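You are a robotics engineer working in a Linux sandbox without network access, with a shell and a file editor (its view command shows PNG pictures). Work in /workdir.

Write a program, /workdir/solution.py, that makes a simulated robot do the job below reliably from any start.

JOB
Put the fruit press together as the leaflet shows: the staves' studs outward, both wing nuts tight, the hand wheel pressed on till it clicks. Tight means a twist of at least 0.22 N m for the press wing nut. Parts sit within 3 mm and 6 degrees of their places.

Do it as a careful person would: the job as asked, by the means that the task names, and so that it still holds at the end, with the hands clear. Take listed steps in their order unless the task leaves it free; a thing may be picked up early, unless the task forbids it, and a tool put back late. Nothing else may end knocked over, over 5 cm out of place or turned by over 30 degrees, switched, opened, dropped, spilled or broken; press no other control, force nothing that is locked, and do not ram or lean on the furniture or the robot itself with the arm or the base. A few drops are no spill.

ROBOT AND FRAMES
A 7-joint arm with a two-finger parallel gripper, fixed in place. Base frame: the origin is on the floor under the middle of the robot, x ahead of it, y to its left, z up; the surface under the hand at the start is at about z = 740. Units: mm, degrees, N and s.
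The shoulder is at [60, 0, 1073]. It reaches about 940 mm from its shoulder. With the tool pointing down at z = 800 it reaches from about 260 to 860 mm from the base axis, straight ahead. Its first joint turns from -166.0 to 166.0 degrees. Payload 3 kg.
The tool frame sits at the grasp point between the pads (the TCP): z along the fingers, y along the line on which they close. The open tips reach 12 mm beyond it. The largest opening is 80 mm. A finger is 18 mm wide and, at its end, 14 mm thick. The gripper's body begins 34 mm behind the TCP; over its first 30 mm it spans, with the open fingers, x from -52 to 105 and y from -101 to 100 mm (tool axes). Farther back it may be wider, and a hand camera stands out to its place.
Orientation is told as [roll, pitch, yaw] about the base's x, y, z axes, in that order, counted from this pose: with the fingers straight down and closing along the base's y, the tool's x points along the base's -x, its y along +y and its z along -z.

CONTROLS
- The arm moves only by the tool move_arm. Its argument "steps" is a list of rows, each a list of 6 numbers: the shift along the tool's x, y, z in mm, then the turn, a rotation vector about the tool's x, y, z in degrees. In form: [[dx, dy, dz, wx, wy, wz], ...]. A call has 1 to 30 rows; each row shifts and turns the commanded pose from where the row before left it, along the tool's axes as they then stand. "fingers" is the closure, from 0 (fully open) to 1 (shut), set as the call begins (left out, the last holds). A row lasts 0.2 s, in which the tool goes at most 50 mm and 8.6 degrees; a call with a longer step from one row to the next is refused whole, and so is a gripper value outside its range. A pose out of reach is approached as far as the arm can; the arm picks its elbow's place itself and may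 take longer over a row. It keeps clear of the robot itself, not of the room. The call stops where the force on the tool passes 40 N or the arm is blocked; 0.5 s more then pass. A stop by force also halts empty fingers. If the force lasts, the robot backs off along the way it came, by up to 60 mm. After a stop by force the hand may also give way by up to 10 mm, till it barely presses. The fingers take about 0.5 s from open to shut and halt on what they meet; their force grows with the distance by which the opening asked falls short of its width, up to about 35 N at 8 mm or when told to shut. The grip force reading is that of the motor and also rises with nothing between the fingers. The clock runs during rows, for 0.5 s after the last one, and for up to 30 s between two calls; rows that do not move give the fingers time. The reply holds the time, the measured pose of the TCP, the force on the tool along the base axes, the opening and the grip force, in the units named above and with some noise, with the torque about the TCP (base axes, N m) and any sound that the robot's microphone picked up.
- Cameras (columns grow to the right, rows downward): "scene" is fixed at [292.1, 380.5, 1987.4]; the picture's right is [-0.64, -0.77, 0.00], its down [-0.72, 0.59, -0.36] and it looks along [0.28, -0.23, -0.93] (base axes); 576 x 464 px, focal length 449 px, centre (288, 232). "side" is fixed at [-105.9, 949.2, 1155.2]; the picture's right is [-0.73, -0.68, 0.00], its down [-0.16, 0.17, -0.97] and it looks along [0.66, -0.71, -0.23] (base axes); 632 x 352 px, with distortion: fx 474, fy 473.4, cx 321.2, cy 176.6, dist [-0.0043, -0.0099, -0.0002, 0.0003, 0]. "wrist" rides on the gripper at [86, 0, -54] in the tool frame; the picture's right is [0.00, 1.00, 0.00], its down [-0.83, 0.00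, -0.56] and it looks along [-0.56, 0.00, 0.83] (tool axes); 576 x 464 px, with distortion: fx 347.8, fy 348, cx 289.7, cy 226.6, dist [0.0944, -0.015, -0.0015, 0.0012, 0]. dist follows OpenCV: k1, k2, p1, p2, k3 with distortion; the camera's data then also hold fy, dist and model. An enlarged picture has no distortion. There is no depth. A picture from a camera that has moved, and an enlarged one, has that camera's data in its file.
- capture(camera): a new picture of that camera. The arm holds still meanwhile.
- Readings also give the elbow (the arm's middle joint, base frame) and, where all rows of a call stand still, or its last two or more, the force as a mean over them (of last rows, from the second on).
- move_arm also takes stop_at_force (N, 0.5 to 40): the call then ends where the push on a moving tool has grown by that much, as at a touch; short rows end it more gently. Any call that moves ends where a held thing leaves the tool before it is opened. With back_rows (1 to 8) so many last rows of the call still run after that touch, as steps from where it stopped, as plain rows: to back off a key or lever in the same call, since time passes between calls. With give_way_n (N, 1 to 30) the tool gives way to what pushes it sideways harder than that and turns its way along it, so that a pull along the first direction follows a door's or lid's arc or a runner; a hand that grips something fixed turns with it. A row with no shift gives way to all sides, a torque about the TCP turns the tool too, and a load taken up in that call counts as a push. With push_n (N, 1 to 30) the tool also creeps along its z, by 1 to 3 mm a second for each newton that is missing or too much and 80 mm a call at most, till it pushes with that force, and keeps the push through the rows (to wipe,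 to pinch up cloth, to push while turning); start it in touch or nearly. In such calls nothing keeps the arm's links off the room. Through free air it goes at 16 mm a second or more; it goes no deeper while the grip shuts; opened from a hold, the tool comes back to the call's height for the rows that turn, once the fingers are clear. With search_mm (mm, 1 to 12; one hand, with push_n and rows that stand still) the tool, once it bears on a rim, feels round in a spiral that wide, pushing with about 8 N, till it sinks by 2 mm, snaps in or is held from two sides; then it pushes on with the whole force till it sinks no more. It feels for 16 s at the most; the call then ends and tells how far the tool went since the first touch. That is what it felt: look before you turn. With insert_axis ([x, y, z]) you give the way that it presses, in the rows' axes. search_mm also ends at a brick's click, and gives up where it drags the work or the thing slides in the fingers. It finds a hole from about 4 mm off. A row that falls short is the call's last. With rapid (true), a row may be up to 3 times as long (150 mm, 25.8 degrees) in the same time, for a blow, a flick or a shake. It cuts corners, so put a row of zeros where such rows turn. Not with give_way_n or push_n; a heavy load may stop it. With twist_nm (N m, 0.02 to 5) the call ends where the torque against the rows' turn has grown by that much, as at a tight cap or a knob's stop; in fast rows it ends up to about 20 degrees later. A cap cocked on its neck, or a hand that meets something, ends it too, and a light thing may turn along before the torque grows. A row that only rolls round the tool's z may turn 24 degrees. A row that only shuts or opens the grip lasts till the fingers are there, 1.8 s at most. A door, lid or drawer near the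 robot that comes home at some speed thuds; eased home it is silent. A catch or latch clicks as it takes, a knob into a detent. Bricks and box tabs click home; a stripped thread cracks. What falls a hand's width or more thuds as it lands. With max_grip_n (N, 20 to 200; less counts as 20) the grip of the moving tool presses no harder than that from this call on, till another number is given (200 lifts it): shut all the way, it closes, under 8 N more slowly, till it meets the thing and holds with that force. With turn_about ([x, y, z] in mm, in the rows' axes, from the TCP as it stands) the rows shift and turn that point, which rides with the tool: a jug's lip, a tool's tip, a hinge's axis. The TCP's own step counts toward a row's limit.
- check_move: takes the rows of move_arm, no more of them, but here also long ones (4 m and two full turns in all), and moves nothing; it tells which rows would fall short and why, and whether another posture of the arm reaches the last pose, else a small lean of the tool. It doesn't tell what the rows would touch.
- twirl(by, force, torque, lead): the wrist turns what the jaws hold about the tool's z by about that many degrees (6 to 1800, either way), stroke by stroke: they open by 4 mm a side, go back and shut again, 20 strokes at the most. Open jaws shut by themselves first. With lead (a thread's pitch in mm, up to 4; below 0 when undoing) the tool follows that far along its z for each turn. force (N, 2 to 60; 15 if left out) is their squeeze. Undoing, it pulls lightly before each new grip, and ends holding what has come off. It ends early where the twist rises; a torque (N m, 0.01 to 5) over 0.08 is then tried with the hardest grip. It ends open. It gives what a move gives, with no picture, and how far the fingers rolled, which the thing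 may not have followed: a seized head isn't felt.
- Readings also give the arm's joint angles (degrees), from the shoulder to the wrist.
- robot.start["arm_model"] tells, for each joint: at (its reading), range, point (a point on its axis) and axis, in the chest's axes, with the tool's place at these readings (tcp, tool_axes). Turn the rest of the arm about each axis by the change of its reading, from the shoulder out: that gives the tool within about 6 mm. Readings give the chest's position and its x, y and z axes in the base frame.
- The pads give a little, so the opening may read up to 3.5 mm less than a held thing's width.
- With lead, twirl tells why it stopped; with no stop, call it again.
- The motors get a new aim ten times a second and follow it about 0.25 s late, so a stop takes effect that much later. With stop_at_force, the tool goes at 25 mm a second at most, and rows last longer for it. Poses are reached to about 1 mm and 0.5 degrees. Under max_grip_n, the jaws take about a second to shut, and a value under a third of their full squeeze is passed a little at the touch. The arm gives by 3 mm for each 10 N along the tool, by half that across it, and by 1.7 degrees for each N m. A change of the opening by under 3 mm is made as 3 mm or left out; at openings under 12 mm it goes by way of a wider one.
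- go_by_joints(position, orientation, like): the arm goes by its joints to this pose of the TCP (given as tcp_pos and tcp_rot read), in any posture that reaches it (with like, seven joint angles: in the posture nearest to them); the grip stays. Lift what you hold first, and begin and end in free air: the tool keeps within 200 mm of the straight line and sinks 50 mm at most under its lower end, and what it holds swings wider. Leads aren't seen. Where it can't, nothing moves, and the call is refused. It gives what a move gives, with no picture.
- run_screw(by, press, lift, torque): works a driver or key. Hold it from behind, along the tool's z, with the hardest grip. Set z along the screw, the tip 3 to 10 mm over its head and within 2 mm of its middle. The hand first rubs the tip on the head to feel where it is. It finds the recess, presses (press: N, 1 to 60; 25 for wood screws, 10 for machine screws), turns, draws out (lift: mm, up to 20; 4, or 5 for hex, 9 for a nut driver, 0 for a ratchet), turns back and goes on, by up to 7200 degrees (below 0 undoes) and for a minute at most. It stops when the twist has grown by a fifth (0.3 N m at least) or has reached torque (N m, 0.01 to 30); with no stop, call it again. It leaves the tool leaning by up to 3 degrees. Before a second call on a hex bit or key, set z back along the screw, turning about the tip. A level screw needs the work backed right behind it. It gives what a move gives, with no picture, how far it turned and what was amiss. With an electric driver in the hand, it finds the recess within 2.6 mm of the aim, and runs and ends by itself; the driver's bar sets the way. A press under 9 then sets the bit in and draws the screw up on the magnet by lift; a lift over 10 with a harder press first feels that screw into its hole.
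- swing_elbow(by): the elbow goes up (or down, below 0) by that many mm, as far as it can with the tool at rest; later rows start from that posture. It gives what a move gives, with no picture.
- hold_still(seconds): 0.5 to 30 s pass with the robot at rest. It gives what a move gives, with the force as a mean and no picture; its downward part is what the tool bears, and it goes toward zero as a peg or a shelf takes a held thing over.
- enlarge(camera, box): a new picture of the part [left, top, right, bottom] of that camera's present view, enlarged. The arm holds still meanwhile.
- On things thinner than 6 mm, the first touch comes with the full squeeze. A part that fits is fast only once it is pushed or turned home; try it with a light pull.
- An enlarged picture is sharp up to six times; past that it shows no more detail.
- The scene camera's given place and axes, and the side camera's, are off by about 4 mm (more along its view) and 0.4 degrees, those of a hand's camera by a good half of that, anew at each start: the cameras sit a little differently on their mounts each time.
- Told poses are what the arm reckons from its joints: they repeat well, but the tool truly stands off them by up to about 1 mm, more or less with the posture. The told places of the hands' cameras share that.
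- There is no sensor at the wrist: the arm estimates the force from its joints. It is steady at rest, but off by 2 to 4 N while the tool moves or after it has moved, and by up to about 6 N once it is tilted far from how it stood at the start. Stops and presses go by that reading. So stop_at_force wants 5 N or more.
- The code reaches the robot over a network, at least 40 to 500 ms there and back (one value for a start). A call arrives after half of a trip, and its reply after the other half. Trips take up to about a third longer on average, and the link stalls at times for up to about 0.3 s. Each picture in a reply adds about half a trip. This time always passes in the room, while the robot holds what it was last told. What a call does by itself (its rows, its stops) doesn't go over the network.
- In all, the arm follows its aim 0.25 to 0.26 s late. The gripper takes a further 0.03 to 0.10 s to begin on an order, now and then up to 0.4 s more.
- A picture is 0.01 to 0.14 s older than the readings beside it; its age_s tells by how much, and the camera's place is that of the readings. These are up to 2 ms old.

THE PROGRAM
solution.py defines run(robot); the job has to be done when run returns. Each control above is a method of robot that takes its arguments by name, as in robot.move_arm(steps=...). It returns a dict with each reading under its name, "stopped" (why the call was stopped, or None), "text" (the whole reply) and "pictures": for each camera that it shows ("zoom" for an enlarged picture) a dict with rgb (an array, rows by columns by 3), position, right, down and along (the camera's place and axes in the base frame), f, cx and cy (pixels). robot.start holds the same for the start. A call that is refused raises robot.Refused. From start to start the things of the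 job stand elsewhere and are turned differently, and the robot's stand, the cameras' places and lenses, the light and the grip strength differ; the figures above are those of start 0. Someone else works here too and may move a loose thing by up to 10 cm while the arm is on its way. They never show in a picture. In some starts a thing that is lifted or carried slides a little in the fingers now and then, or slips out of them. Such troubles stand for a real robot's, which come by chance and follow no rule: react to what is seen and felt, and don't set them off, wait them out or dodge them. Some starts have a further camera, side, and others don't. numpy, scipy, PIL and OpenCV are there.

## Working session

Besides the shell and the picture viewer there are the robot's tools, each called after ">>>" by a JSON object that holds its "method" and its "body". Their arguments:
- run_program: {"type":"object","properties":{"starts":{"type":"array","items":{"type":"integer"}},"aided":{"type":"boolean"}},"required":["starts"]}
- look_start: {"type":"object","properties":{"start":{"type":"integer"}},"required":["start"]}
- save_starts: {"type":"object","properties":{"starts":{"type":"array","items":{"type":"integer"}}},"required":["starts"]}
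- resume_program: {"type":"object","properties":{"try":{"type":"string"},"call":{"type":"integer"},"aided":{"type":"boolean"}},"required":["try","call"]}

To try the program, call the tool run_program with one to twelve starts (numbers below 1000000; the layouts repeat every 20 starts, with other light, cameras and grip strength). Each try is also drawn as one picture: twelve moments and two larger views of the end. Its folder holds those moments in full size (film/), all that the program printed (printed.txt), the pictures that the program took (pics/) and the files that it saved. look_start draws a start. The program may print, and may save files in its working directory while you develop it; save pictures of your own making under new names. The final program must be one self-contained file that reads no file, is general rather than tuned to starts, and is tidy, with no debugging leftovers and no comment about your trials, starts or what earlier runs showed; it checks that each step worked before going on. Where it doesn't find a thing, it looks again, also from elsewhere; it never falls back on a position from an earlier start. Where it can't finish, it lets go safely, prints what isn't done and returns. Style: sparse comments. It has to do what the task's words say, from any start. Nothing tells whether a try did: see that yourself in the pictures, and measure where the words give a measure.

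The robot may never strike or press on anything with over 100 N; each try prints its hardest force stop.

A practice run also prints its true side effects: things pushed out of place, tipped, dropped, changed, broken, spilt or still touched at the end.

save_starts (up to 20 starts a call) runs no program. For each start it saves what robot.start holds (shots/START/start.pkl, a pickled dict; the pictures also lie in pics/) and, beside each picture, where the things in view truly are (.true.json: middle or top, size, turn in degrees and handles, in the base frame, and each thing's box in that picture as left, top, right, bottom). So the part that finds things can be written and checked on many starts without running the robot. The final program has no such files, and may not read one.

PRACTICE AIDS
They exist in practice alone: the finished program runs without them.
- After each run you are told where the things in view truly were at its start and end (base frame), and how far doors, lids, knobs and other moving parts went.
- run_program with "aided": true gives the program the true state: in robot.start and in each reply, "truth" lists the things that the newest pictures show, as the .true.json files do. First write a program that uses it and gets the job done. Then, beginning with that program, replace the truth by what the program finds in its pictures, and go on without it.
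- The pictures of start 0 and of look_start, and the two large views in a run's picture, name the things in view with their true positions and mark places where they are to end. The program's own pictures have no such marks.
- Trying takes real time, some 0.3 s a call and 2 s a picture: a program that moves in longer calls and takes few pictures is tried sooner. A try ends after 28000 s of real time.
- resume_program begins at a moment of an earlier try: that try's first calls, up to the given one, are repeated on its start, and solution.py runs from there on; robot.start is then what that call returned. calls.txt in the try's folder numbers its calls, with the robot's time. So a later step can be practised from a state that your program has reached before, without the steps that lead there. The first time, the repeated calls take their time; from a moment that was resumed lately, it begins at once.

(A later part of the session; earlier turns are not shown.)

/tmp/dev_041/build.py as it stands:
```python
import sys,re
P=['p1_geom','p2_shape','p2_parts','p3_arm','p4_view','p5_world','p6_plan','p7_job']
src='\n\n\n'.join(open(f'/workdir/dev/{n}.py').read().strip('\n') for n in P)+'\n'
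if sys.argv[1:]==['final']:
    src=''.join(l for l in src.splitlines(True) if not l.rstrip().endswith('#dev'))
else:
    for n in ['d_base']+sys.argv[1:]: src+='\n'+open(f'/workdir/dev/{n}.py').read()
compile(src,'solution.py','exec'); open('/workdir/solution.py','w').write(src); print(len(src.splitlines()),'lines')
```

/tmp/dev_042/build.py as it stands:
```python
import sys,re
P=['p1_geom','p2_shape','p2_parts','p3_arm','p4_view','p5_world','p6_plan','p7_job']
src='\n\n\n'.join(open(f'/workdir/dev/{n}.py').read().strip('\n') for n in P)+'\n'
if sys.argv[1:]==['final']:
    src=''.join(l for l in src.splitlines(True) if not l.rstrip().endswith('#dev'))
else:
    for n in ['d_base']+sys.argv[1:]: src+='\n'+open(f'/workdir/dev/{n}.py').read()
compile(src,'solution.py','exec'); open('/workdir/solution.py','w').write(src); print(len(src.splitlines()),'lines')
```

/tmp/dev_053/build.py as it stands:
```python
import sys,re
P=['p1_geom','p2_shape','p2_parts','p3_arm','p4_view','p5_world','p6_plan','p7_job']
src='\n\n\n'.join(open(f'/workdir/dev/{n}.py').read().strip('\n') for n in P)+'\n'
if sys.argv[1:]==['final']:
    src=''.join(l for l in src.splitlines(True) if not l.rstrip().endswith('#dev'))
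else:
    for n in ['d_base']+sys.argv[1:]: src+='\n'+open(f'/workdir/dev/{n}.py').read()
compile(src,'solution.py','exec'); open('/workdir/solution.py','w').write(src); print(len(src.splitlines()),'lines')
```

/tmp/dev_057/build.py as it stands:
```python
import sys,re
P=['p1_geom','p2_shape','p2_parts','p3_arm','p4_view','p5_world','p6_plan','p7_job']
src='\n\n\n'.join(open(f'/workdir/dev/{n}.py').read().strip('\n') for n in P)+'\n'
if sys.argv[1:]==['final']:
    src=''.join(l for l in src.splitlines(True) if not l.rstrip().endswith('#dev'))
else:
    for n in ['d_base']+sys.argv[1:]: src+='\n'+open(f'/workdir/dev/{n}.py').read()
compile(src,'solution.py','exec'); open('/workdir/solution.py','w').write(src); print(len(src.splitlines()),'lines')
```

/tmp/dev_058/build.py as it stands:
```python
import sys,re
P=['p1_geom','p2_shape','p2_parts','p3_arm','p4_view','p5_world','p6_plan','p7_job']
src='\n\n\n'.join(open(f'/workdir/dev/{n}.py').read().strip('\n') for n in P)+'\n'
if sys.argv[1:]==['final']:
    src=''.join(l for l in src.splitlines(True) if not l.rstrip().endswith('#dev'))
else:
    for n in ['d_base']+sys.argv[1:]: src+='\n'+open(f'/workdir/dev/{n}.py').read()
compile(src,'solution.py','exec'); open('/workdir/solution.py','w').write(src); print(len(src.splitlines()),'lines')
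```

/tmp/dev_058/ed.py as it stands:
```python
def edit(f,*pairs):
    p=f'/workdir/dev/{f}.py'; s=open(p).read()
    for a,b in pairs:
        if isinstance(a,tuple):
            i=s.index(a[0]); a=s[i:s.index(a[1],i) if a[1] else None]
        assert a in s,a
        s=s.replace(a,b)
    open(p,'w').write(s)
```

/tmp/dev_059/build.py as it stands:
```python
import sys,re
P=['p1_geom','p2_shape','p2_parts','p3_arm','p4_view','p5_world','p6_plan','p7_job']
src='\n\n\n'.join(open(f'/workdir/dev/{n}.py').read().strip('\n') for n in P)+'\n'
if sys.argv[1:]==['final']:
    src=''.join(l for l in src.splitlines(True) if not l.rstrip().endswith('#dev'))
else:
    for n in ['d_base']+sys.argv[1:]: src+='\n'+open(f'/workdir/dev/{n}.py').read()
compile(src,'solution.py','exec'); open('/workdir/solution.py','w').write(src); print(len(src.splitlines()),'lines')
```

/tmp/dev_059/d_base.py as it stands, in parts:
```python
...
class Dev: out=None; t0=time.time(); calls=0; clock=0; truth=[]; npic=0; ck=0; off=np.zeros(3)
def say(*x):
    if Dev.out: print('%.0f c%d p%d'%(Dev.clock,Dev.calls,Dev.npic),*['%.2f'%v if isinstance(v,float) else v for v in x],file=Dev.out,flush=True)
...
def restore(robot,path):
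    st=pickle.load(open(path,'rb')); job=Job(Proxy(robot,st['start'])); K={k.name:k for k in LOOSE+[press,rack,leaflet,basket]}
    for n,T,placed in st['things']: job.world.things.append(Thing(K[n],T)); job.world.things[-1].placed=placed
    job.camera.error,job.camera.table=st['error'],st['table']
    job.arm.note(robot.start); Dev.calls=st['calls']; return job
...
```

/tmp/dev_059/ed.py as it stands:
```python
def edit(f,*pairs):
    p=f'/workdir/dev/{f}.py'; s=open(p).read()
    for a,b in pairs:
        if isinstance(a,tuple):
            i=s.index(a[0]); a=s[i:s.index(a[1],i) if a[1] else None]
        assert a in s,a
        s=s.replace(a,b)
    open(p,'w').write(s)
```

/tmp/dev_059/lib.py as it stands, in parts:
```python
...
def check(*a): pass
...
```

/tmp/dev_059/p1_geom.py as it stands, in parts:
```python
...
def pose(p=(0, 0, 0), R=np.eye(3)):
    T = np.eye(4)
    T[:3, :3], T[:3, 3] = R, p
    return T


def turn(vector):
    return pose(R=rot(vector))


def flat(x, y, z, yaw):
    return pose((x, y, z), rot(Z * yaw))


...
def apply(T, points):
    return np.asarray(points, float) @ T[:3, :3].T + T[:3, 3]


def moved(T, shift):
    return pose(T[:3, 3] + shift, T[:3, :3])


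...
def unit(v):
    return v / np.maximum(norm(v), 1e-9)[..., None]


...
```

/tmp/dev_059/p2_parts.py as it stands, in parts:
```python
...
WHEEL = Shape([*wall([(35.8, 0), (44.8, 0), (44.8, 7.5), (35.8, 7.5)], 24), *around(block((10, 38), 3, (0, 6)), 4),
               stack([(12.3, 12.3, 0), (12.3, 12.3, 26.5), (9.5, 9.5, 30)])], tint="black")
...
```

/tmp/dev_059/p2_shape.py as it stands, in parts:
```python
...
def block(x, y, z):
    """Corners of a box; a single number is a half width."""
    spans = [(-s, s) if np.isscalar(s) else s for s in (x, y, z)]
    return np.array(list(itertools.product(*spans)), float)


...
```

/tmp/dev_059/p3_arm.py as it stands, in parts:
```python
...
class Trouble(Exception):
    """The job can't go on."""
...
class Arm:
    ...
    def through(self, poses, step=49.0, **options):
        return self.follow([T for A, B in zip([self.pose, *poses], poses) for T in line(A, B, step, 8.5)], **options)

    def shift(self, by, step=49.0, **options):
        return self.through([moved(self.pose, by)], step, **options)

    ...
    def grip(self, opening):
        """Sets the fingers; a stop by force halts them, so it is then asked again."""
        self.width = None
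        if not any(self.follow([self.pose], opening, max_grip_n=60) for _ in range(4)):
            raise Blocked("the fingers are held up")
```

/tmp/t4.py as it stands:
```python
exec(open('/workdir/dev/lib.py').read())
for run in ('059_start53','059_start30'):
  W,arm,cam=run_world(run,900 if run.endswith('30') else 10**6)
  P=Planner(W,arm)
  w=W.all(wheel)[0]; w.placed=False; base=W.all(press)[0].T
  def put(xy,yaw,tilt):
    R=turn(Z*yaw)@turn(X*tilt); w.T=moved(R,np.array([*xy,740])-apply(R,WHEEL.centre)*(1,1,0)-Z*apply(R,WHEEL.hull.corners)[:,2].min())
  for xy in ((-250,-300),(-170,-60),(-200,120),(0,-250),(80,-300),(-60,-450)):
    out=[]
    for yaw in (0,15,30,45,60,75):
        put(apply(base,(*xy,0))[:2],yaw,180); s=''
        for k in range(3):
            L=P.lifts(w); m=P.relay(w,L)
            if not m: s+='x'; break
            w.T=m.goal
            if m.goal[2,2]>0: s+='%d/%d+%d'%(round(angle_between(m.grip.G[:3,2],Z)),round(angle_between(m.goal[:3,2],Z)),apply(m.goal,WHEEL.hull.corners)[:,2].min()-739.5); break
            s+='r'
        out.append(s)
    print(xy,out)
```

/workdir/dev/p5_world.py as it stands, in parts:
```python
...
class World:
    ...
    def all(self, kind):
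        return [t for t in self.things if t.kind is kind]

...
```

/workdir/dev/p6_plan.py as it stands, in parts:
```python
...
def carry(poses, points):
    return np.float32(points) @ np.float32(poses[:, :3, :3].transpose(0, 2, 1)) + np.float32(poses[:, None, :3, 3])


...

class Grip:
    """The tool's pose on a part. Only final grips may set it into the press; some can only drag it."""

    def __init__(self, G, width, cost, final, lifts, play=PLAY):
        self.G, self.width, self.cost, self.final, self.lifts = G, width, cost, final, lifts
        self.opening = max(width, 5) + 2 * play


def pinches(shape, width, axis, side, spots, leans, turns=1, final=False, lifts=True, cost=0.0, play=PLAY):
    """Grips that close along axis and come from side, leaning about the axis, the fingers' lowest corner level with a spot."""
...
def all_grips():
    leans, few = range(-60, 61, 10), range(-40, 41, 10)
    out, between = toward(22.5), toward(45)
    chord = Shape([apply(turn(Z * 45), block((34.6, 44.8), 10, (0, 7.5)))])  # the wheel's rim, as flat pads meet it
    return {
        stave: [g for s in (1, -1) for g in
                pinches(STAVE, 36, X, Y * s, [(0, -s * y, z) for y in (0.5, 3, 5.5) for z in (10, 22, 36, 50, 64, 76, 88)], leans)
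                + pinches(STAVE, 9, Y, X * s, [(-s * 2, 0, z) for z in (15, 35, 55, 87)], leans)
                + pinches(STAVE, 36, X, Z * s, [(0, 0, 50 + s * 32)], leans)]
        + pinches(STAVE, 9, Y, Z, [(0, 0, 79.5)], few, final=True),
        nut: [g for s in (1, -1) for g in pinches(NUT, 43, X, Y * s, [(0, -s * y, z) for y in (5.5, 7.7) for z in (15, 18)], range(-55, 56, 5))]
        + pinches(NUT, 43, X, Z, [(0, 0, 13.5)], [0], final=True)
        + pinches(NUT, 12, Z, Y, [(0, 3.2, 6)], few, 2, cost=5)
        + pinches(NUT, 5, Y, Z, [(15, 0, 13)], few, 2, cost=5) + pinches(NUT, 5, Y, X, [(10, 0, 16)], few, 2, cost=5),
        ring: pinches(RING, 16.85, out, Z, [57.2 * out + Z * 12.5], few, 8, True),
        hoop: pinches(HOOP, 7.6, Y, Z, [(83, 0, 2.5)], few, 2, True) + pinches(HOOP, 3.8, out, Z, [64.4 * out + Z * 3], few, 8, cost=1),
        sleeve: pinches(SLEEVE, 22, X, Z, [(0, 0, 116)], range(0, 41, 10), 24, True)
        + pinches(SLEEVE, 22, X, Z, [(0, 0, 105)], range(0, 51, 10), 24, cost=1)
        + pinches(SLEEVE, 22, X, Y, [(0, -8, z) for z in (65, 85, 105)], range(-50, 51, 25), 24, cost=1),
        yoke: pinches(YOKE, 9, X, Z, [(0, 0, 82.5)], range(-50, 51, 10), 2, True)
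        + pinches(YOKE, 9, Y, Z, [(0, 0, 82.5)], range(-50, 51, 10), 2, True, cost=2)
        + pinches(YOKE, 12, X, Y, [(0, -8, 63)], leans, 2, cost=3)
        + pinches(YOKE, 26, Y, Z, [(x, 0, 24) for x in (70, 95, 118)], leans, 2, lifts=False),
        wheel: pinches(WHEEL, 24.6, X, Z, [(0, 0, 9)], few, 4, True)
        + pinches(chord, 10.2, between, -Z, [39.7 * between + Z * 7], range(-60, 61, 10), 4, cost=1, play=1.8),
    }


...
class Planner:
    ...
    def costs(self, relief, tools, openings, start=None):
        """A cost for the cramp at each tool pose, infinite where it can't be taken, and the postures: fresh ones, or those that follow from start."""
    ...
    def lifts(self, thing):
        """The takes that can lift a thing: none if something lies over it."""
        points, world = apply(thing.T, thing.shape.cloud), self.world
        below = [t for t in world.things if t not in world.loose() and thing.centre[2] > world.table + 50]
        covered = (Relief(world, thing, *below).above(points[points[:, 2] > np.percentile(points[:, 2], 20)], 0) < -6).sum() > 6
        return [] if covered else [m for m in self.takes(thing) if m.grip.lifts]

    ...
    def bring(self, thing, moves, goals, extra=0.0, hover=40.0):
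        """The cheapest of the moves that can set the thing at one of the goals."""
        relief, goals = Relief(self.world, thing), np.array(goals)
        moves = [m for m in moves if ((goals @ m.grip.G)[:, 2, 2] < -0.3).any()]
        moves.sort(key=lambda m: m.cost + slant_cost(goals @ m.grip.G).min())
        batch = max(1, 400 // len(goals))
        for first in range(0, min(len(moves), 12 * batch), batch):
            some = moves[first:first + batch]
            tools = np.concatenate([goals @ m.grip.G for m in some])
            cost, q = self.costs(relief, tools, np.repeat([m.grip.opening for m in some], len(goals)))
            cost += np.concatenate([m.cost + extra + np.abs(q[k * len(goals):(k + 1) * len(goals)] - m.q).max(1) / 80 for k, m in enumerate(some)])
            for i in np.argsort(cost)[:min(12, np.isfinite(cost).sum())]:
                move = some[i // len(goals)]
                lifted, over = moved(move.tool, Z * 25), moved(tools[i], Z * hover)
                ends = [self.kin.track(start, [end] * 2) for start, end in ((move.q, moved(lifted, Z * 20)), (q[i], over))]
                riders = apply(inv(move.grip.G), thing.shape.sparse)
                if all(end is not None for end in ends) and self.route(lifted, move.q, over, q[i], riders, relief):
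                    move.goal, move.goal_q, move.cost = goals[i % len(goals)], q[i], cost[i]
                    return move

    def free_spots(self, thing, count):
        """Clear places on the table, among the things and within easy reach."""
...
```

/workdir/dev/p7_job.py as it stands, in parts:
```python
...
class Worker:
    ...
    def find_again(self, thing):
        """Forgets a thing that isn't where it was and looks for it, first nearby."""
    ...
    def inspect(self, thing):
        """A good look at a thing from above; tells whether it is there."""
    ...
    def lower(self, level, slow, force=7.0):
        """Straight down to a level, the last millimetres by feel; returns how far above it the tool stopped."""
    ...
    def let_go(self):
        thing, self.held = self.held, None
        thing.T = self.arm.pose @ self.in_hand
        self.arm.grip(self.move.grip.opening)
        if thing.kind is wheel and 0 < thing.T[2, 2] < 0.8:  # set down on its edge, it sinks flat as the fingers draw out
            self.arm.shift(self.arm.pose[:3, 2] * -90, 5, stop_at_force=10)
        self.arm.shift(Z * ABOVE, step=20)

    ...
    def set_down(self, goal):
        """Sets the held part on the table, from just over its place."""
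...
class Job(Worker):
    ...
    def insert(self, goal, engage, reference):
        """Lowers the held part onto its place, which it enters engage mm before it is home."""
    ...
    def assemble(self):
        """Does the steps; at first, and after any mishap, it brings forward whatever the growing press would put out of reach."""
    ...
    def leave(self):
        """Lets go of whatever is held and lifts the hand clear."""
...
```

```bash
cd /workdir; cat > dev/d_f.py <<'EOF'
def main(robot):
    job=Dev.job=restore(robot,'/workdir/runs/059_start53/ck940.pkl'); job.upset=False
    w,arm,P=job.world,job.arm,job.planner
    def stop(): raise Trouble('test: lost')
    job.search_all=job.take_stock=stop
    def goals_for(R,h): return [flat(*spot,yaw)@moved(R,-apply(R,WHEEL.centre)*(1,1,0)+Z*(h-apply(R,WHEEL.hull.corners)[:,2].min())) for (spot,c),yaw in itertools.product(P.free_spots(t,2),range(0,360,45))]
    t=w.all(wheel)[0]; job.inspect(t)
    m=P.bring(t,[m for m in P.lifts(t) if m.grip.final],goals_for(turn(Y*100),1)+goals_for(turn(X*100),1))
    job.carry(t,m,5); job.lower(arm.pose[2,3]-6,6,5); job.held=None
    arm.grip(36); arm.shift(arm.pose[:3,2]*-90,2); arm.shift(Z*80)
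    t.T=m.goal; job.find_again(t); t=w.all(wheel)[0]; job.inspect(t); check(t); say('TIPPED')
    if -0.95<t.T[2,2]<0:
        m=P.bring(t,P.lifts(t),goals_for(turn(X*180),0))
        if job.carry(t,m,20): job.set_down(m.goal)
    say('SETUP DONE'); check(t)
    take=job.take
    def capped(*a):
        if Dev.calls>1110: stop()
        return take(*a)
    job.take=capped
    job.assemble(); job.leave()
EOF
python3 dev/build.py d_f
```

```text
2043 lines
```

>>> {"method": "resume_program", "body": {"try": "059_start53", "call": 940, "aided": true}}

```text
start 53: the program ran to its end; ended at 1479 s after 25 calls; force stops 0; side effects: none; picture: runs/062_start53/film.png
truly, at the start (base frame, mm): stave ring middle [258.0, -378.0, 751.0], turned 48.0 degrees; basket stave middle [684.0, -77.0, 750.0], turned 153.0 degrees; basket stave middle [626.0, -107.0, 751.0], turned 11.0 degrees; basket stave middle [449.0, -198.0, 746.0], turned -162.0 degrees; basket stave middle [800.0, -244.0, 753.0], turned -66.0 degrees; basket stave middle [641.0, -290.0, 754.0], turned 52.0 degrees; basket stave middle [934.0, -110.0, 746.0], turned -24.0 degrees; basket stave middle [748.0, -516.0, 746.0], turned -165.0 degrees; basket stave middle [642.0, -563.0, 746.0], turned -12.0 degrees; basket hoop middle [480.0, -638.0, 749.0], turned -149.0 degrees; press yoke middle [845.0, -322.0, 789.0], turned -135.0 degrees; post sleeve middle [813.0, -198.0, 810.0], turned -135.0 degrees; post sleeve middle [742.0, -269.0, 810.0], turned -135.0 degrees; press wing nut middle [113.0, -518.0, 749.0], turned -41.0 degrees; press wing nut middle [160.0, -751.0, 749.0], turned -8.0 degrees; hand wheel middle [249.0, -639.0, 755.0], turned -123.0 degrees
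truly, at the end (base frame, mm): stave ring middle [558.0, -418.0, 791.0], turned 90.0 degrees; basket stave middle [503.0, -441.0, 834.0], turned -68.0 degrees; basket stave middle [581.0, -363.0, 834.0], turned 157.0 degrees; basket stave middle [535.0, -473.0, 834.0], turned -23.0 degrees; basket stave middle [614.0, -441.0, 834.0], turned 67.0 degrees; basket stave middle [503.0, -395.0, 834.0], turned -113.0 degrees; basket stave middle [536.0, -362.0, 834.0], turned -158.0 degrees; basket stave middle [613.0, -395.0, 834.0], turned 112.0 degrees; basket stave middle [581.0, -473.0, 834.0], turned 23.0 degrees; basket hoop middle [559.0, -417.0, 871.0], turned -135.0 degrees; press yoke middle [557.0, -417.0, 939.0], turned -135.0 degrees; post sleeve middle [638.0, -339.0, 855.0], turned -118.0 degrees; post sleeve middle [479.0, -496.0, 855.0], turned 173.0 degrees; press wing nut middle [638.0, -338.0, 945.0], turned -43.0 degrees; press wing nut middle [479.0, -496.0, 945.0], turned 111.0 degrees; hand wheel middle [109.0, -505.0, 796.0], turned 6.0 degrees
EXC  say('TIPPED')
                ~~~~~~~~~~~~~~^^^
  File "solution.py", line 1506, in find_again
    self.search_all()
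    ~~~~~~~~~~~~~~~^^
  File "solution.py", line 2026, in stop
    def stop(): raise Trouble('test: lost')
                ^^^^^^^^^^^^^^^^^^^^^^^^^^^
<run_path>.Trouble: test: lost
```

```bash
cd /workdir; d=$(ls -d runs/* | tail -1); echo $d; cut -c1-200 $d/log.txt | head -80
```

```text
runs/062_start53
1443 c944 p1 refit hand wheel 0.61 [-1.   0.3 -0.3] 0.01
1443 c944 p1 MOVE hand wheel [ 248.4 -638.9  755.1] cost 6.4 w 24.60 G [ 1.  -0.  23.9] [ 0.5 -0.  -0.9] z [ 0.3  0.4 -0.9] -> [ 116.3 -491.9  786.8] [ 1.   0.  -0.2]
1447 c947 p2 refit hand wheel 0.59 [1.3 0.9 0.1] 0.11
1447 c947 p2    truth hand wheel err [0.  0.5 0.1] tilt 0.1/0 yaw 0.6
1450 c949 p2 down [-0.  -0.1  0.2] [ 1.3 -1.6  1.8] False
1451 c950 p2 gripped 24.50 24.60 39.20 [ 1.1 -1.7  1.7]
1461 c955 p2 lower -0.30 [ 2.8 -0.7  4.6] False
1470 c958 p2    TEXT move_arm the wrist leant on something, up to 41 N / stopped in row 6: the arm was blocked (hand on something outside); the commanded pose is now the measured one
1471 c959 p2    TEXT move_arm the wrist leant on something, up to 25 N / stopped in row 2: the arm was blocked; the commanded pose is now the measured one
1471 c959 p2 LOST hand wheel [ 131.  -491.9  784.2]
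1472 c960 p2    TEXT move_arm the wrist leant on something, up to 22 N / stopped in row 2: the arm was blocked; the commanded pose is now the measured one
1472 c960 p2 MET [ 189.8 -486.6  826.7] [ 159.2 -519.7 1029.1] [-56.7  42.1   0.5 106.4 -51.2  91.  -26.5] [-73.   17.6  -0.1  99.8 -15.4  93.4 -24.8]
1474 c961 p2    TEXT move_arm the wrist leant on something, up to 20 N
1475 c962 p2    TEXT move_arm the wrist leant on something, up to 34 N / stopped in row 2: the arm was blocked (hand on something outside); the commanded pose is now the measured one
1475 c962 p2 MET [ 185.9 -485.6  862.4] [ 212.8 -466.2 1017.1] [-56.4  37.4   0.  108.7 -51.   92.8 -28.9] [-62.   10.4  -0.1 113.2 -24.2  87.1  -3.6]
1478 c965 p3 EXC Traceback (most recent call last):
  File "solution.py", line 2017, in run
    try: main(robot)
         ~~~~^^^^^^^
  File "solution.py", line 2033, in main
    t.T=m.goal; job.find_again(t); t=w.all(wheel)[0]; job.inspect(t); check(t); say('TIPPED')
                ~~~~~~~~~~~~~~^^^
  File "solution.py", line 1506, in find_again
    self.search_all()
    ~~~~~~~~~~~~~~~^^
  File "solution.py", line 2026, in stop
    def stop(): raise Trouble('test: lost')
                ^^^^^^^^^^^^^^^^^^^^^^^^^^^
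<run_path>.Trouble: test: lost

1478 c965 p3 END 141.90 cpu 3.25 MB 135
```

```bash
cd /workdir; python3 -c "
from PIL import Image
im=Image.open('runs/062_start53/film.png'); print(im.size); im.crop((0,400,1280,1000)).save('/tmp/a.png')"
```

```text
(1280, 1000)
```

View /tmp/a.png

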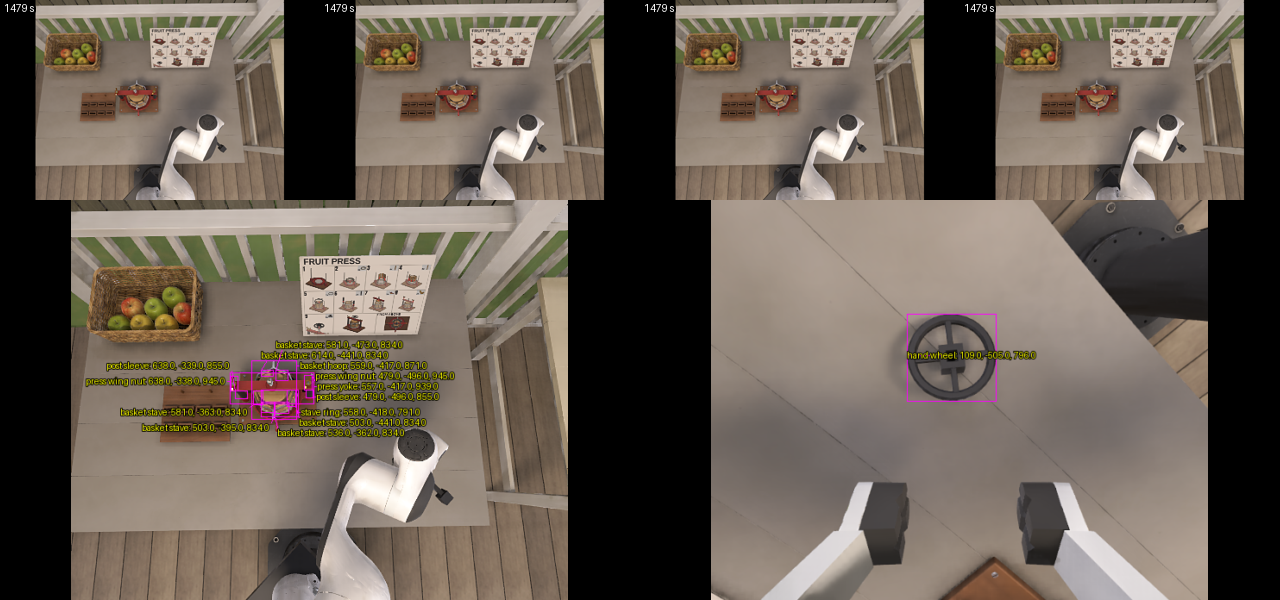

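```bash
cd /workdir; cat > /tmp/e6.py <<'EOF'
import sys; sys.path.insert(0,'/workdir/dev')
from ed import edit
edit('p6_plan',
("""class Grip:
""","""def draw_out(thing, T):
    \"\"\"The way back along the fingers after a thing is let go at T: a wheel that was set on its edge sinks flat meanwhile.\"\"\"
    return 90 if thing.kind is wheel and 0 < T[2, 2] < 0.8 else 0


class Grip:
"""),
("""            cost, q = self.costs(relief, tools, np.repeat([m.grip.opening for m in some], len(goals)))
""","""            openings = np.repeat([m.grip.opening for m in some], len(goals))
            cost, q = self.costs(relief, tools, openings)
            if back := draw_out(thing, goals[0]):
                cost += self.costs(relief, tools @ pose(Z * -back), openings, q)[0]
"""))
edit('p7_job',
("""        if thing.kind is wheel and 0 < thing.T[2, 2] < 0.8:  # set down on its edge, it sinks flat as the fingers draw out
            self.arm.shift(self.arm.pose[:3, 2] * -90, 5, stop_at_force=10)
""","""        if back := draw_out(thing, thing.T):
            self.arm.shift(self.arm.pose[:3, 2] * -back, 4, stop_at_force=10)
"""))
EOF
python3 /tmp/e6.py; python3 /tmp/t4.py; tail -2 runs/062_start53/calls.txt
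cat > dev/d_f.py <<'EOF'
def main(robot):
    job=Dev.job=restore(robot,'/workdir/runs/059_start53/ck940.pkl'); job.upset=False; Dev.calls=965
    w,arm,P=job.world,job.arm,job.planner
    def stop(): raise Trouble('test: lost')
    job.search_all=job.take_stock=stop
    def goals_for(R,h): return [flat(*spot,yaw)@moved(R,-apply(R,WHEEL.centre)*(1,1,0)+Z*(h-apply(R,WHEEL.hull.corners)[:,2].min())) for (spot,c),yaw in itertools.product(P.free_spots(t,2),range(0,360,45))]
    take=job.take
    def capped(*a):
        if Dev.calls>1110: stop()
        return take(*a)
    job.take=capped
    t=w.all(wheel)[0]; t.T=flat(131,-492,740,0); job.find_again(t); t=w.all(wheel)[0]; job.inspect(t); check(t); say('TIPPED')
    for k in range(3):
        m=P.bring(t,P.lifts(t),goals_for(turn(X*180),0))
        if job.carry(t,m,20): job.set_down(m.goal); break
    say('SETUP DONE'); check(t)
    job.assemble(); job.leave()
EOF
python3 dev/build.py d_f
```

```text
(-250, -300) ['40/69+0', '40/69+0', '40/69+0', '40/69+0', '40/69+0', '40/69+0']
(-170, -60) ['40/69+0', '40/69+0', '40/69+0', '40/69+0', '40/69+0', '40/69+0']
(-200, 120) ['40/69+0', '40/69+0', '40/69+0', '40/69+0', '40/69+0', '40/69+0']
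(0, -250) ['40/69+0', '40/69+0', '40/69+0', '40/69+0', '40/69+0', '40/69+0']
(80, -300) ['40/69+0', '40/69+0', '40/69+0', '40/69+0', '40/69+0', '40/69+0']
(-60, -450) ['40/69+0', '40/69+0', '40/69+0', '40/69+0', '40/69+0', '40/69+0']
(-250, -300) ['40/69+0', '40/69+0', '40/69+0', '40/69+0', '40/69+0', '40/69+0']
(-170, -60) ['40/69+0', '40/69+0', '40/69+0', '40/69+0', '40/69+0', '40/69+0']
(-200, 120) ['60/69+16', '40/69+0', '40/69+0', '40/69+0', '40/69+0', '40/69+0']
(0, -250) ['40/69+0', '40/69+0', '40/69+0', '40/69+0', '40/69+0', '40/69+0']
(80, -300) ['40/69+0', '40/69+0', '40/69+0', '40/69+0', '40/69+0', '40/69+0']
(-60, -450) ['40/69+0', '40/69+0', '40/69+0', '40/69+0', '40/69+0', '40/69+0']
964 1478.5 s move_arm
965 1478.6 s capture
2047 lines
```

>>> {"method": "resume_program", "body": {"try": "062_start53", "call": 965, "aided": true}}

```text
start 53: the program ran to its end; ended at 1650 s after 94 calls; force stops 0; side effects: none; picture: runs/063_start53/film.png
truly, at the start (base frame, mm): stave ring middle [258.0, -378.0, 751.0], turned 48.0 degrees; basket stave middle [684.0, -77.0, 750.0], turned 153.0 degrees; basket stave middle [626.0, -107.0, 751.0], turned 11.0 degrees; basket stave middle [449.0, -198.0, 746.0], turned -162.0 degrees; basket stave middle [800.0, -244.0, 753.0], turned -66.0 degrees; basket stave middle [641.0, -290.0, 754.0], turned 52.0 degrees; basket stave middle [934.0, -110.0, 746.0], turned -24.0 degrees; basket stave middle [748.0, -516.0, 746.0], turned -165.0 degrees; basket stave middle [642.0, -563.0, 746.0], turned -12.0 degrees; basket hoop middle [480.0, -638.0, 749.0], turned -149.0 degrees; press yoke middle [845.0, -322.0, 789.0], turned -135.0 degrees; post sleeve middle [813.0, -198.0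, 810.0], turned -135.0 degrees; post sleeve middle [742.0, -269.0, 810.0], turned -135.0 degrees; press wing nut middle [113.0, -518.0, 749.0], turned -41.0 degrees; press wing nut middle [160.0, -751.0, 749.0], turned -8.0 degrees; hand wheel middle [249.0, -639.0, 755.0], turned -123.0 degrees
truly, at the end (base frame, mm): stave ring middle [558.0, -418.0, 791.0], turned 90.0 degrees; basket stave middle [503.0, -441.0, 834.0], turned -68.0 degrees; basket stave middle [581.0, -363.0, 834.0], turned 157.0 degrees; basket stave middle [535.0, -473.0, 834.0], turned -23.0 degrees; basket stave middle [614.0, -441.0, 834.0], turned 67.0 degrees; basket stave middle [503.0, -395.0, 834.0], turned -113.0 degrees; basket stave middle [536.0, -362.0, 834.0], turned -158.0 degrees; basket stave middle [613.0, -395.0, 834.0], turned 112.0 degrees; basket stave middle [581.0, -473.0, 834.0], turned 23.0 degrees; basket hoop middle [559.0, -417.0, 871.0], turned -135.0 degrees; press yoke middle [557.0, -417.0, 939.0], turned -135.0 degrees; post sleeve middle [638.0, -339.0, 855.0], turned -118.0 degrees; post sleeve middle [479.0, -496.0, 855.0], turned 173.0 degrees; press wing nut middle [638.0, -338.0, 945.0], turned -43.0 degrees; press wing nut middle [479.0, -496.0, 945.0], turned 111.0 degrees; hand wheel middle [557.0, -417.0, 986.0], turned -45.0 degrees
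```

```bash
cd /workdir; d=$(ls -d runs/* | tail -1); echo $d; cut -c1-200 $d/log.txt | head -80
```

```text
runs/063_start53
0 c965 p0 LOST hand wheel [ 131. -492.  755.]
1481 c966 p0    TEXT move_arm heard: thud
1485 c971 p3 FOUND hand wheel 0.47 True [ 183.2 -459.8  756.8] [ 0.5 -0.2 -0.8]
1485 c971 p3    truth hand wheel err [ 0.2  0.2 -1.2] tilt 146.7/147 yaw -179.6
1506 c973 p4 refit hand wheel 0.66 [-0.3  0.1 -1.2] 0.69
1506 c973 p4    truth hand wheel err [-0.2  0.4  1. ] tilt 146.0/147 yaw -179.6
1506 c973 p4 TIPPED
1506 c973 p4 MOVE hand wheel [ 182.8 -459.6  759. ] cost 5.4 w 10.20 G [-28.1  28.1  -5. ] [0. 0. 1.] z [ 0.5 -0.2 -0.8] -> [ 219.4 -474.2  770. ] [ 0. -0. -1.]
1512 c976 p5 refit hand wheel 0.54 [ 0.3 -0.7 -2.5] 0.99
1512 c976 p5    truth hand wheel err [0.7 0.3 0.6] tilt 146.6/147 yaw -179.7
1516 c978 p5 down [-0.3  0.2  1.2] [ 2.2 -2.4  1.7] False
1517 c979 p5 gripped 6.60 10.20 38.90 [ 2.3 -2.2  1.8]
1521 c982 p6 in hand hand wheel 0.52 [-0.5 -0.3  0.6] [-0.5  0.  -0.1]  52 48 47 21 40 39 41
1521 c982 p6    truth hand wheel err [-0.6  0.1 -0.5] tilt 179.3/179 yaw -179.9
1523 c984 p6 lower 1.14 [ 2.3 -1.   6.4] False
1526 c986 p6 SETUP DONE
1526 c986 p6    truth hand wheel err [  1.5   1.6 -18.6] tilt 179.5/179 yaw -179.9
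1526 c986 p6 STEP hand wheel
1528 c988 p7 refit hand wheel 0.69 [-0.3 -0.2 -1.7] 0.52
1528 c988 p7    truth hand wheel err [0.2 0.5 0.1] tilt 179.7/180 yaw -179.7
1528 c988 p7 MOVE hand wheel [ 219.2 -474.5  755.1] cost 19.0 w 10.20 G [-28.4  27.8  -8. ] [0.5 0.5 0.8] z [ 0.5  0.5 -0.8] -> [ 140.9 -482.   782.2] [-0.7 -0.7  0.4]
1534 c991 p8 rack 1 0.19 0.19 [ 0.5 -1.1 -0. ] 0.56
1534 c991 p8 refit hand wheel 0.54 [ 1.   1.4 -1.2] 1.44
1534 c991 p8    truth hand wheel err [-0.2 -0.9  0.2] tilt 179.2/180 yaw -179.7
1538 c993 p8 down [ 0.1  0.3 -0.6] [ 2.9 -1.1  3.5] False
1539 c994 p8 gripped 6.60 10.20 38.90 [ 3.3 -1.5  3.5]
1547 c1000 p9 in hand hand wheel 0.67 [-0.  -0.1  0.5] [ 0.6  0.  -0.5]  67 63 58 42 60 40 54
1547 c1000 p9    truth hand wheel err [-1.5 -1.2  1.2] tilt 69.0/68 yaw -179.8
1549 c1002 p9 lower 0.19 [1.8 0.2 3.7] False
1560 c1007 p10 refit hand wheel 0.00 [ 0.1  0.1 -0. ] 179.96
1560 c1007 p10 LOST hand wheel [ 131.7 -492.3  785.6]
1566 c1013 p13 FOUND hand wheel 0.67 True [ 180.8 -452.9  752.8] [-0. -0. -1.]
1566 c1013 p13    truth hand wheel err [-0.2  0.1 -2.2] tilt 179.5/180 yaw -0.3
1566 c1013 p13 STEP hand wheel
1586 c1015 p14 refit hand wheel 0.69 [-0.2 -0.  -0.2] 0.40
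1586 c1015 p14    truth hand wheel err [-0.4  0.   0.1] tilt 179.6/180 yaw -0.4
1586 c1015 p14 MOVE hand wheel [ 180.6 -453.   755.1] cost 18.2 w 10.20 G [-27.8 -28.4  -8. ] [-0.5  0.5  0.8] z [ 0.3  0.5 -0.8] -> [ 140.9 -482.   782.2] [-0.7 -0.7  0.4]
1592 c1018 p15 rack 1 0.21 0.22 [-0.  -0.5 -0. ] 0.45
1592 c1018 p15 refit hand wheel 0.53 [ 1.4  1.5 -1.2] 1.23
1592 c1018 p15    truth hand wheel err [-0.2 -1.3  0.1] tilt 179.5/180 yaw -0.3
1596 c1020 p15 down [ 0.1  0.3 -0.8] [ 1.4 -0.6  0.9] False
1596 c1021 p15 gripped 6.60 10.20 38.80 [ 1.4 -0.7  0.9]
1605 c1026 p16 in hand hand wheel 0.66 [-0.5 -0.2  1.1] [ 0.7 -0.  -0.3]  66 61 60 39 53 41 54
1605 c1026 p16    truth hand wheel err [-0.6 -0.8  1.2] tilt 68.8/68 yaw 1.1
1607 c1028 p16 lower 0.29 [ 1.9 -1.5  5. ] False
1618 c1033 p17 refit hand wheel 0.07 [-0.3  0.8 -0.1] 5.46
1618 c1033 p17 LOST hand wheel [ 130.7 -491.5  785.7]
1621 c1037 p19 FOUND hand wheel 0.64 False [ 156.8 -456.6  754.7] [-0.  0.  1.]
1621 c1037 p19    truth hand wheel err [-0.2  1.4 -0.3] tilt 0.0/0 yaw -90.6
1621 c1037 p19 STEP hand wheel
1624 c1039 p20 refit hand wheel 0.66 [ 0.  -0.4 -0.2] 0.55
1624 c1039 p20    truth hand wheel err [-0.   1.2  0. ] tilt 0.0/0 yaw -89.9
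1624 c1039 p20 MOVE hand wheel [ 157.  -456.8  755. ] cost 1.6 w 24.60 G [ 0.   3.7 22.4] [ 0.   0.2 -1. ] z [-0.   0.2 -1. ] -> [ 558.8 -417.3  971.5] [-0. -0.  1.]
1627 c1042 p21 refit hand wheel 0.58 [-0.  -0.7 -0.3] 0.15
1627 c1042 p21    truth hand wheel err [-0.2  1.1  0.1] tilt 0.1/0 yaw -90.0
1630 c1044 p21 down [-0.3 -0.2  0.2] [ 2.9 -1.3  2.7] False
1632 c1045 p21 gripped 24.50 24.60 39.00 [ 2.3 -1.4  2.4]
1638 c1050 p22 in hand hand wheel 0.60 [-0.2 -0.2  0.3] [ 0.5 -0.   0. ]  60 55 53 34 48 49 49
1638 c1050 p22    truth hand wheel err [-0.3  0.1 -0.4] tilt 0.4/0 yaw -89.9
1638 c1050 p22 target yoke 0.61 [-1.4  0.4 -0.4] [ 0.  0. -0.]
1639 c1051 p22 home [-0.1 -0.4 -1.7] 0.52
1640 c1052 p22 home [ 0.7  0.3 -1. ] 0.48
1643 c1054 p22 lower 1.41 [0.1 0.2 5.8] False
1643 c1054 p22 IN hand wheel [-1.3  0.4 -0. ]
1647 c1055 p22    TEXT move_arm heard: snap
1647 c1055 p22 push -1.10 [-2.4  3.5  2.8] ['heard: snap']
1649 c1058 p23 seated hand wheel 0.64 [-1.2 -0.2 -0.1] 0.64 
1649 c1058 p23    truth hand wheel err [ 1.7 -0.3 -0.8] tilt 0.0/0 yaw -89.9
1649 c1058 p23 CHECKPOINT 1058
1650 c1059 p23 END 457.18 cpu 46.39 MB 145
```

```bash
cd /workdir; cat > /tmp/e7.py <<'EOF'
import sys; sys.path.insert(0,'/workdir/dev')
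from ed import edit
edit('p6_plan',
(("def draw_out(thing, T):","class Grip:"),'''def on_edge(thing, T):
    return thing.kind is wheel and 0 < T[2, 2] < 0.8


def drawn_back(tool):
    """Where the fingers go so that a wheel which was set on its edge sinks flat after them."""
    return moved(tool, unit(tool[:3, 2] * (1, 1, 0)) * -90)


'''),
("""            if back := draw_out(thing, goals[0]):
                cost += self.costs(relief, tools @ pose(Z * -back), openings, q)[0]
""","""            if on_edge(thing, goals[0]):
                cost += self.costs(relief, [drawn_back(tool) for tool in tools], openings, q)[0]
"""),
("block((34.6, 44.8), 10, (0, 7.5))","block((35.2, 44.2), 10, (0, 7.5))"),
("pinches(chord, 10.2, between","pinches(chord, 9, between"),
("play=1.8","play=2.4"))
edit('p7_job',
("""        if back := draw_out(thing, thing.T):
            self.arm.shift(self.arm.pose[:3, 2] * -back, 4, stop_at_force=10)
""","""        if on_edge(thing, thing.T):
            self.arm.through([drawn_back(self.arm.pose)], 4, stop_at_force=10)
"""))
EOF
python3 /tmp/e7.py; grep -n "def unit" -A2 dev/p1_geom.py; python3 /tmp/t4.py | head -6
cat > dev/d_f.py <<'EOF'
def main(robot):
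    job=Dev.job=restore(robot,'/workdir/runs/059_start53/ck940.pkl'); job.upset=False; Dev.calls=986
    w,arm,P=job.world,job.arm,job.planner
    def stop(): raise Trouble('test: lost')
    job.search_all=job.take_stock=stop
    take=job.take
    def capped(*a):
        if Dev.calls>1080: stop()
        return take(*a)
    job.take=capped
    t=w.all(wheel)[0]; t.T=flat(219,-474,740,0); job.find_again(t)
    job.assemble(); job.leave()
EOF
python3 dev/build.py d_f
```

```text
60:def unit(v):
61-    return v / np.maximum(norm(v), 1e-9)[..., None]
62-
(-250, -300) ['40/69+0', '40/69+0', '40/69+0', '40/69+0', '40/69+0', '40/69+0']
(-170, -60) ['40/69+0', '40/69+0', '40/69+0', '40/69+0', '40/69+0', '40/69+0']
(-200, 120) ['40/69+0', '40/69+0', '40/69+0', '40/69+0', '40/69+0', '40/69+0']
(0, -250) ['40/69+0', '40/69+0', '40/69+0', '40/69+0', '40/69+0', '40/69+0']
(80, -300) ['40/69+0', '40/69+0', '40/69+0', '40/69+0', '40/69+0', '40/69+0']
(-60, -450) ['40/69+0', '40/69+0', '40/69+0', '40/69+0', '40/69+0', '40/69+0']
2046 lines
```

>>> {"method": "resume_program", "body": {"try": "063_start53", "call": 986}}

```text
start 53: the program ran to its end; ended at 1618 s after 53 calls; force stops 0; side effects: none; picture: runs/064_start53/film.png
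truly, at the start (base frame, mm): stave ring middle [258.0, -378.0, 751.0], turned 48.0 degrees; basket stave middle [684.0, -77.0, 750.0], turned 153.0 degrees; basket stave middle [626.0, -107.0, 751.0], turned 11.0 degrees; basket stave middle [449.0, -198.0, 746.0], turned -162.0 degrees; basket stave middle [800.0, -244.0, 753.0], turned -66.0 degrees; basket stave middle [641.0, -290.0, 754.0], turned 52.0 degrees; basket stave middle [934.0, -110.0, 746.0], turned -24.0 degrees; basket stave middle [748.0, -516.0, 746.0], turned -165.0 degrees; basket stave middle [642.0, -563.0, 746.0], turned -12.0 degrees; basket hoop middle [480.0, -638.0, 749.0], turned -149.0 degrees; press yoke middle [845.0, -322.0, 789.0], turned -135.0 degrees; post sleeve middle [813.0, -198.0, 810.0], turned -135.0 degrees; post sleeve middle [742.0, -269.0, 810.0], turned -135.0 degrees; press wing nut middle [113.0, -518.0, 749.0], turned -41.0 degrees; press wing nut middle [160.0, -751.0, 749.0], turned -8.0 degrees; hand wheel middle [249.0, -639.0, 755.0], turned -123.0 degrees
truly, at the end (base frame, mm): stave ring middle [558.0, -418.0, 791.0], turned 90.0 degrees; basket stave middle [503.0, -441.0, 834.0], turned -68.0 degrees; basket stave middle [581.0, -363.0, 834.0], turned 157.0 degrees; basket stave middle [535.0, -473.0, 834.0], turned -23.0 degrees; basket stave middle [614.0, -441.0, 834.0], turned 67.0 degrees; basket stave middle [503.0, -395.0, 834.0], turned -113.0 degrees; basket stave middle [536.0, -362.0, 834.0], turned -158.0 degrees; basket stave middle [613.0, -395.0, 834.0], turned 112.0 degrees; basket stave middle [581.0, -473.0, 834.0], turned 23.0 degrees; basket hoop middle [559.0, -417.0, 871.0], turned -135.0 degrees; press yoke middle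 [557.0, -417.0, 939.0], turned -135.0 degrees; post sleeve middle [638.0, -339.0, 855.0], turned -118.0 degrees; post sleeve middle [479.0, -496.0, 855.0], turned 173.0 degrees; press wing nut middle [638.0, -338.0, 945.0], turned -43.0 degrees; press wing nut middle [479.0, -496.0, 945.0], turned 111.0 degrees; hand wheel middle [557.0, -417.0, 986.0], turned -135.0 degrees
```

```bash
cd /workdir; d=$(ls -d runs/* | tail -1); echo $d; cut -c1-170 $d/log.txt | head -60
```

```text
runs/064_start53
0 c986 p0 LOST hand wheel [ 219. -474.  755.]
1533 c992 p3 FOUND hand wheel 0.61 True [ 219.2 -475.1  752.9] [-0. -0. -1.]
1533 c992 p3 STEP hand wheel
1553 c994 p4 refit hand wheel 0.69 [ 0.2  1.  -0.3] 0.68
1553 c994 p4 MOVE hand wheel [ 219.4 -474.1  755.1] cost 19.8 w 9 G [27.8 28.4 -8. ] [ 0.5 -0.5  0.8] z [ 0.5  0.5 -0.8] -> [ 140.9 -482.   782.2] [-0.7 -0.7  0.4]
1560 c997 p5 rack 1 0.19 0.20 [-0.7  0.7 -0. ] 0.30
1560 c997 p5 refit hand wheel 0.54 [ 0.8  0.8 -1.1] 1.54
1564 c999 p5 down [0.1 0.2 0.1] [-0.3 -0.3  1.9] False
1565 c1000 p5 gripped 6.60 9 39.00 [ 0.1 -0.6  2. ]
1573 c1006 p6 in hand hand wheel 0.66 [-0.9  0.1  3. ] [-0.1  0.  -0.1]  61 56 66 41 57 41 56
1575 c1008 p6 lower 0.08 [ 1.2 -1.7  3.7] False
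1586 c1013 p7 refit hand wheel 0.00 [ 0.  -0.2  0. ] 0.27
1586 c1013 p7 LOST hand wheel [ 131.  -492.1  785.7]
1590 c1017 p9 FOUND hand wheel 0.58 False [ 191.1 -438.7  754.9] [0. 0. 1.]
1590 c1017 p9 STEP hand wheel
1592 c1019 p10 refit hand wheel 0.67 [-0.1  0.3 -0.2] 0.73
1592 c1019 p10 MOVE hand wheel [ 191.  -438.5  755. ] cost 1.7 w 24.60 G [ 0.   3.7 22.4] [ 0.   0.2 -1. ] z [-0.1  0.2 -1. ] -> [ 558.8 -417.3  971.5] [-0. -0.  1.]
1595 c1022 p11 refit hand wheel 0.58 [ 0.  -0.9 -0.3] 0.09
1598 c1024 p11 down [-0.4 -0.2 -0.2] [ 1.7 -1.   5.5] False
1599 c1025 p11 gripped 24.50 24.60 38.80 [ 1.2 -0.8  5.1]
1606 c1030 p12 in hand hand wheel 0.61 [-0.5 -0.2  0.6] [ 0.6 -0.  -0. ]  61 58 55 33 51 51 50
1606 c1030 p12 target yoke 0.63 [-1.4  0.3 -0.5] [ 0.  0. -0.]
1607 c1031 p12 home [-0.4 -0.1 -1.9] 0.35
1608 c1032 p12 home [-0.4 -0.1 -1.7] 0.35
1611 c1034 p12 lower 1.24 [ 2.  -0.2  3.9] True
1611 c1034 p12 IN hand wheel [-1.5  0.5 -0.2]
1615 c1035 p12    TEXT move_arm heard: snap
1615 c1035 p12 push -1.60 [1.7 0.8 3.6] ['heard: snap']
1617 c1038 p13 seated hand wheel 0.64 [-1.3 -0.1 -0. ] 0.67 
1617 c1038 p13 CHECKPOINT 1038
1618 c1039 p13 END 196.14 cpu 24.99 MB 143
```

```bash
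cd /workdir; rm -rf /tmp/dev_064; cp -r dev /tmp/dev_064; python3 dev/build.py final; grep -nE "say\(|Dev\.|check\(|checkpoint|keep\(|pickle|open\(|#dev|truth" solution.py; python3 -m pyflakes solution.py 2>&1 | head; python3 - <<'EOF'
import ast,re
s=open('/workdir/solution.py').read(); t=ast.parse(s)
names=[n.name for n in ast.walk(t) if isinstance(n,(ast.FunctionDef,ast.ClassDef))]+[x.id for n in t.body if isinstance(n,ast.Assign) for y in n.targets for x in ast.walk(y) if isinstance(x,ast.Name)]
print([n for n in set(names) if len(re.findall(r'\b'+n+r'\b',s))<2])
EOF
head -22 solution.py; cp solution.py /tmp/final_065.py
```

```text
1938 lines
python3.13: No module named pyflakes
[]
"""Puts the fruit press together. Parts are found by fitting their shapes to the wrist camera's pictures; mm and degrees."""
import collections
import contextlib
import itertools

import cv2
import numpy as np
from scipy import ndimage
from scipy.spatial import ConvexHull
from scipy.spatial.transform import Rotation

X, Y, Z = np.eye(3)
DOWN = np.diag([-1.0, 1.0, -1.0])


# ---------------------------------------------------------------- geometry

def rot(vector):
    return Rotation.from_rotvec(np.radians(vector)).as_matrix()


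def rotvec(R):
```

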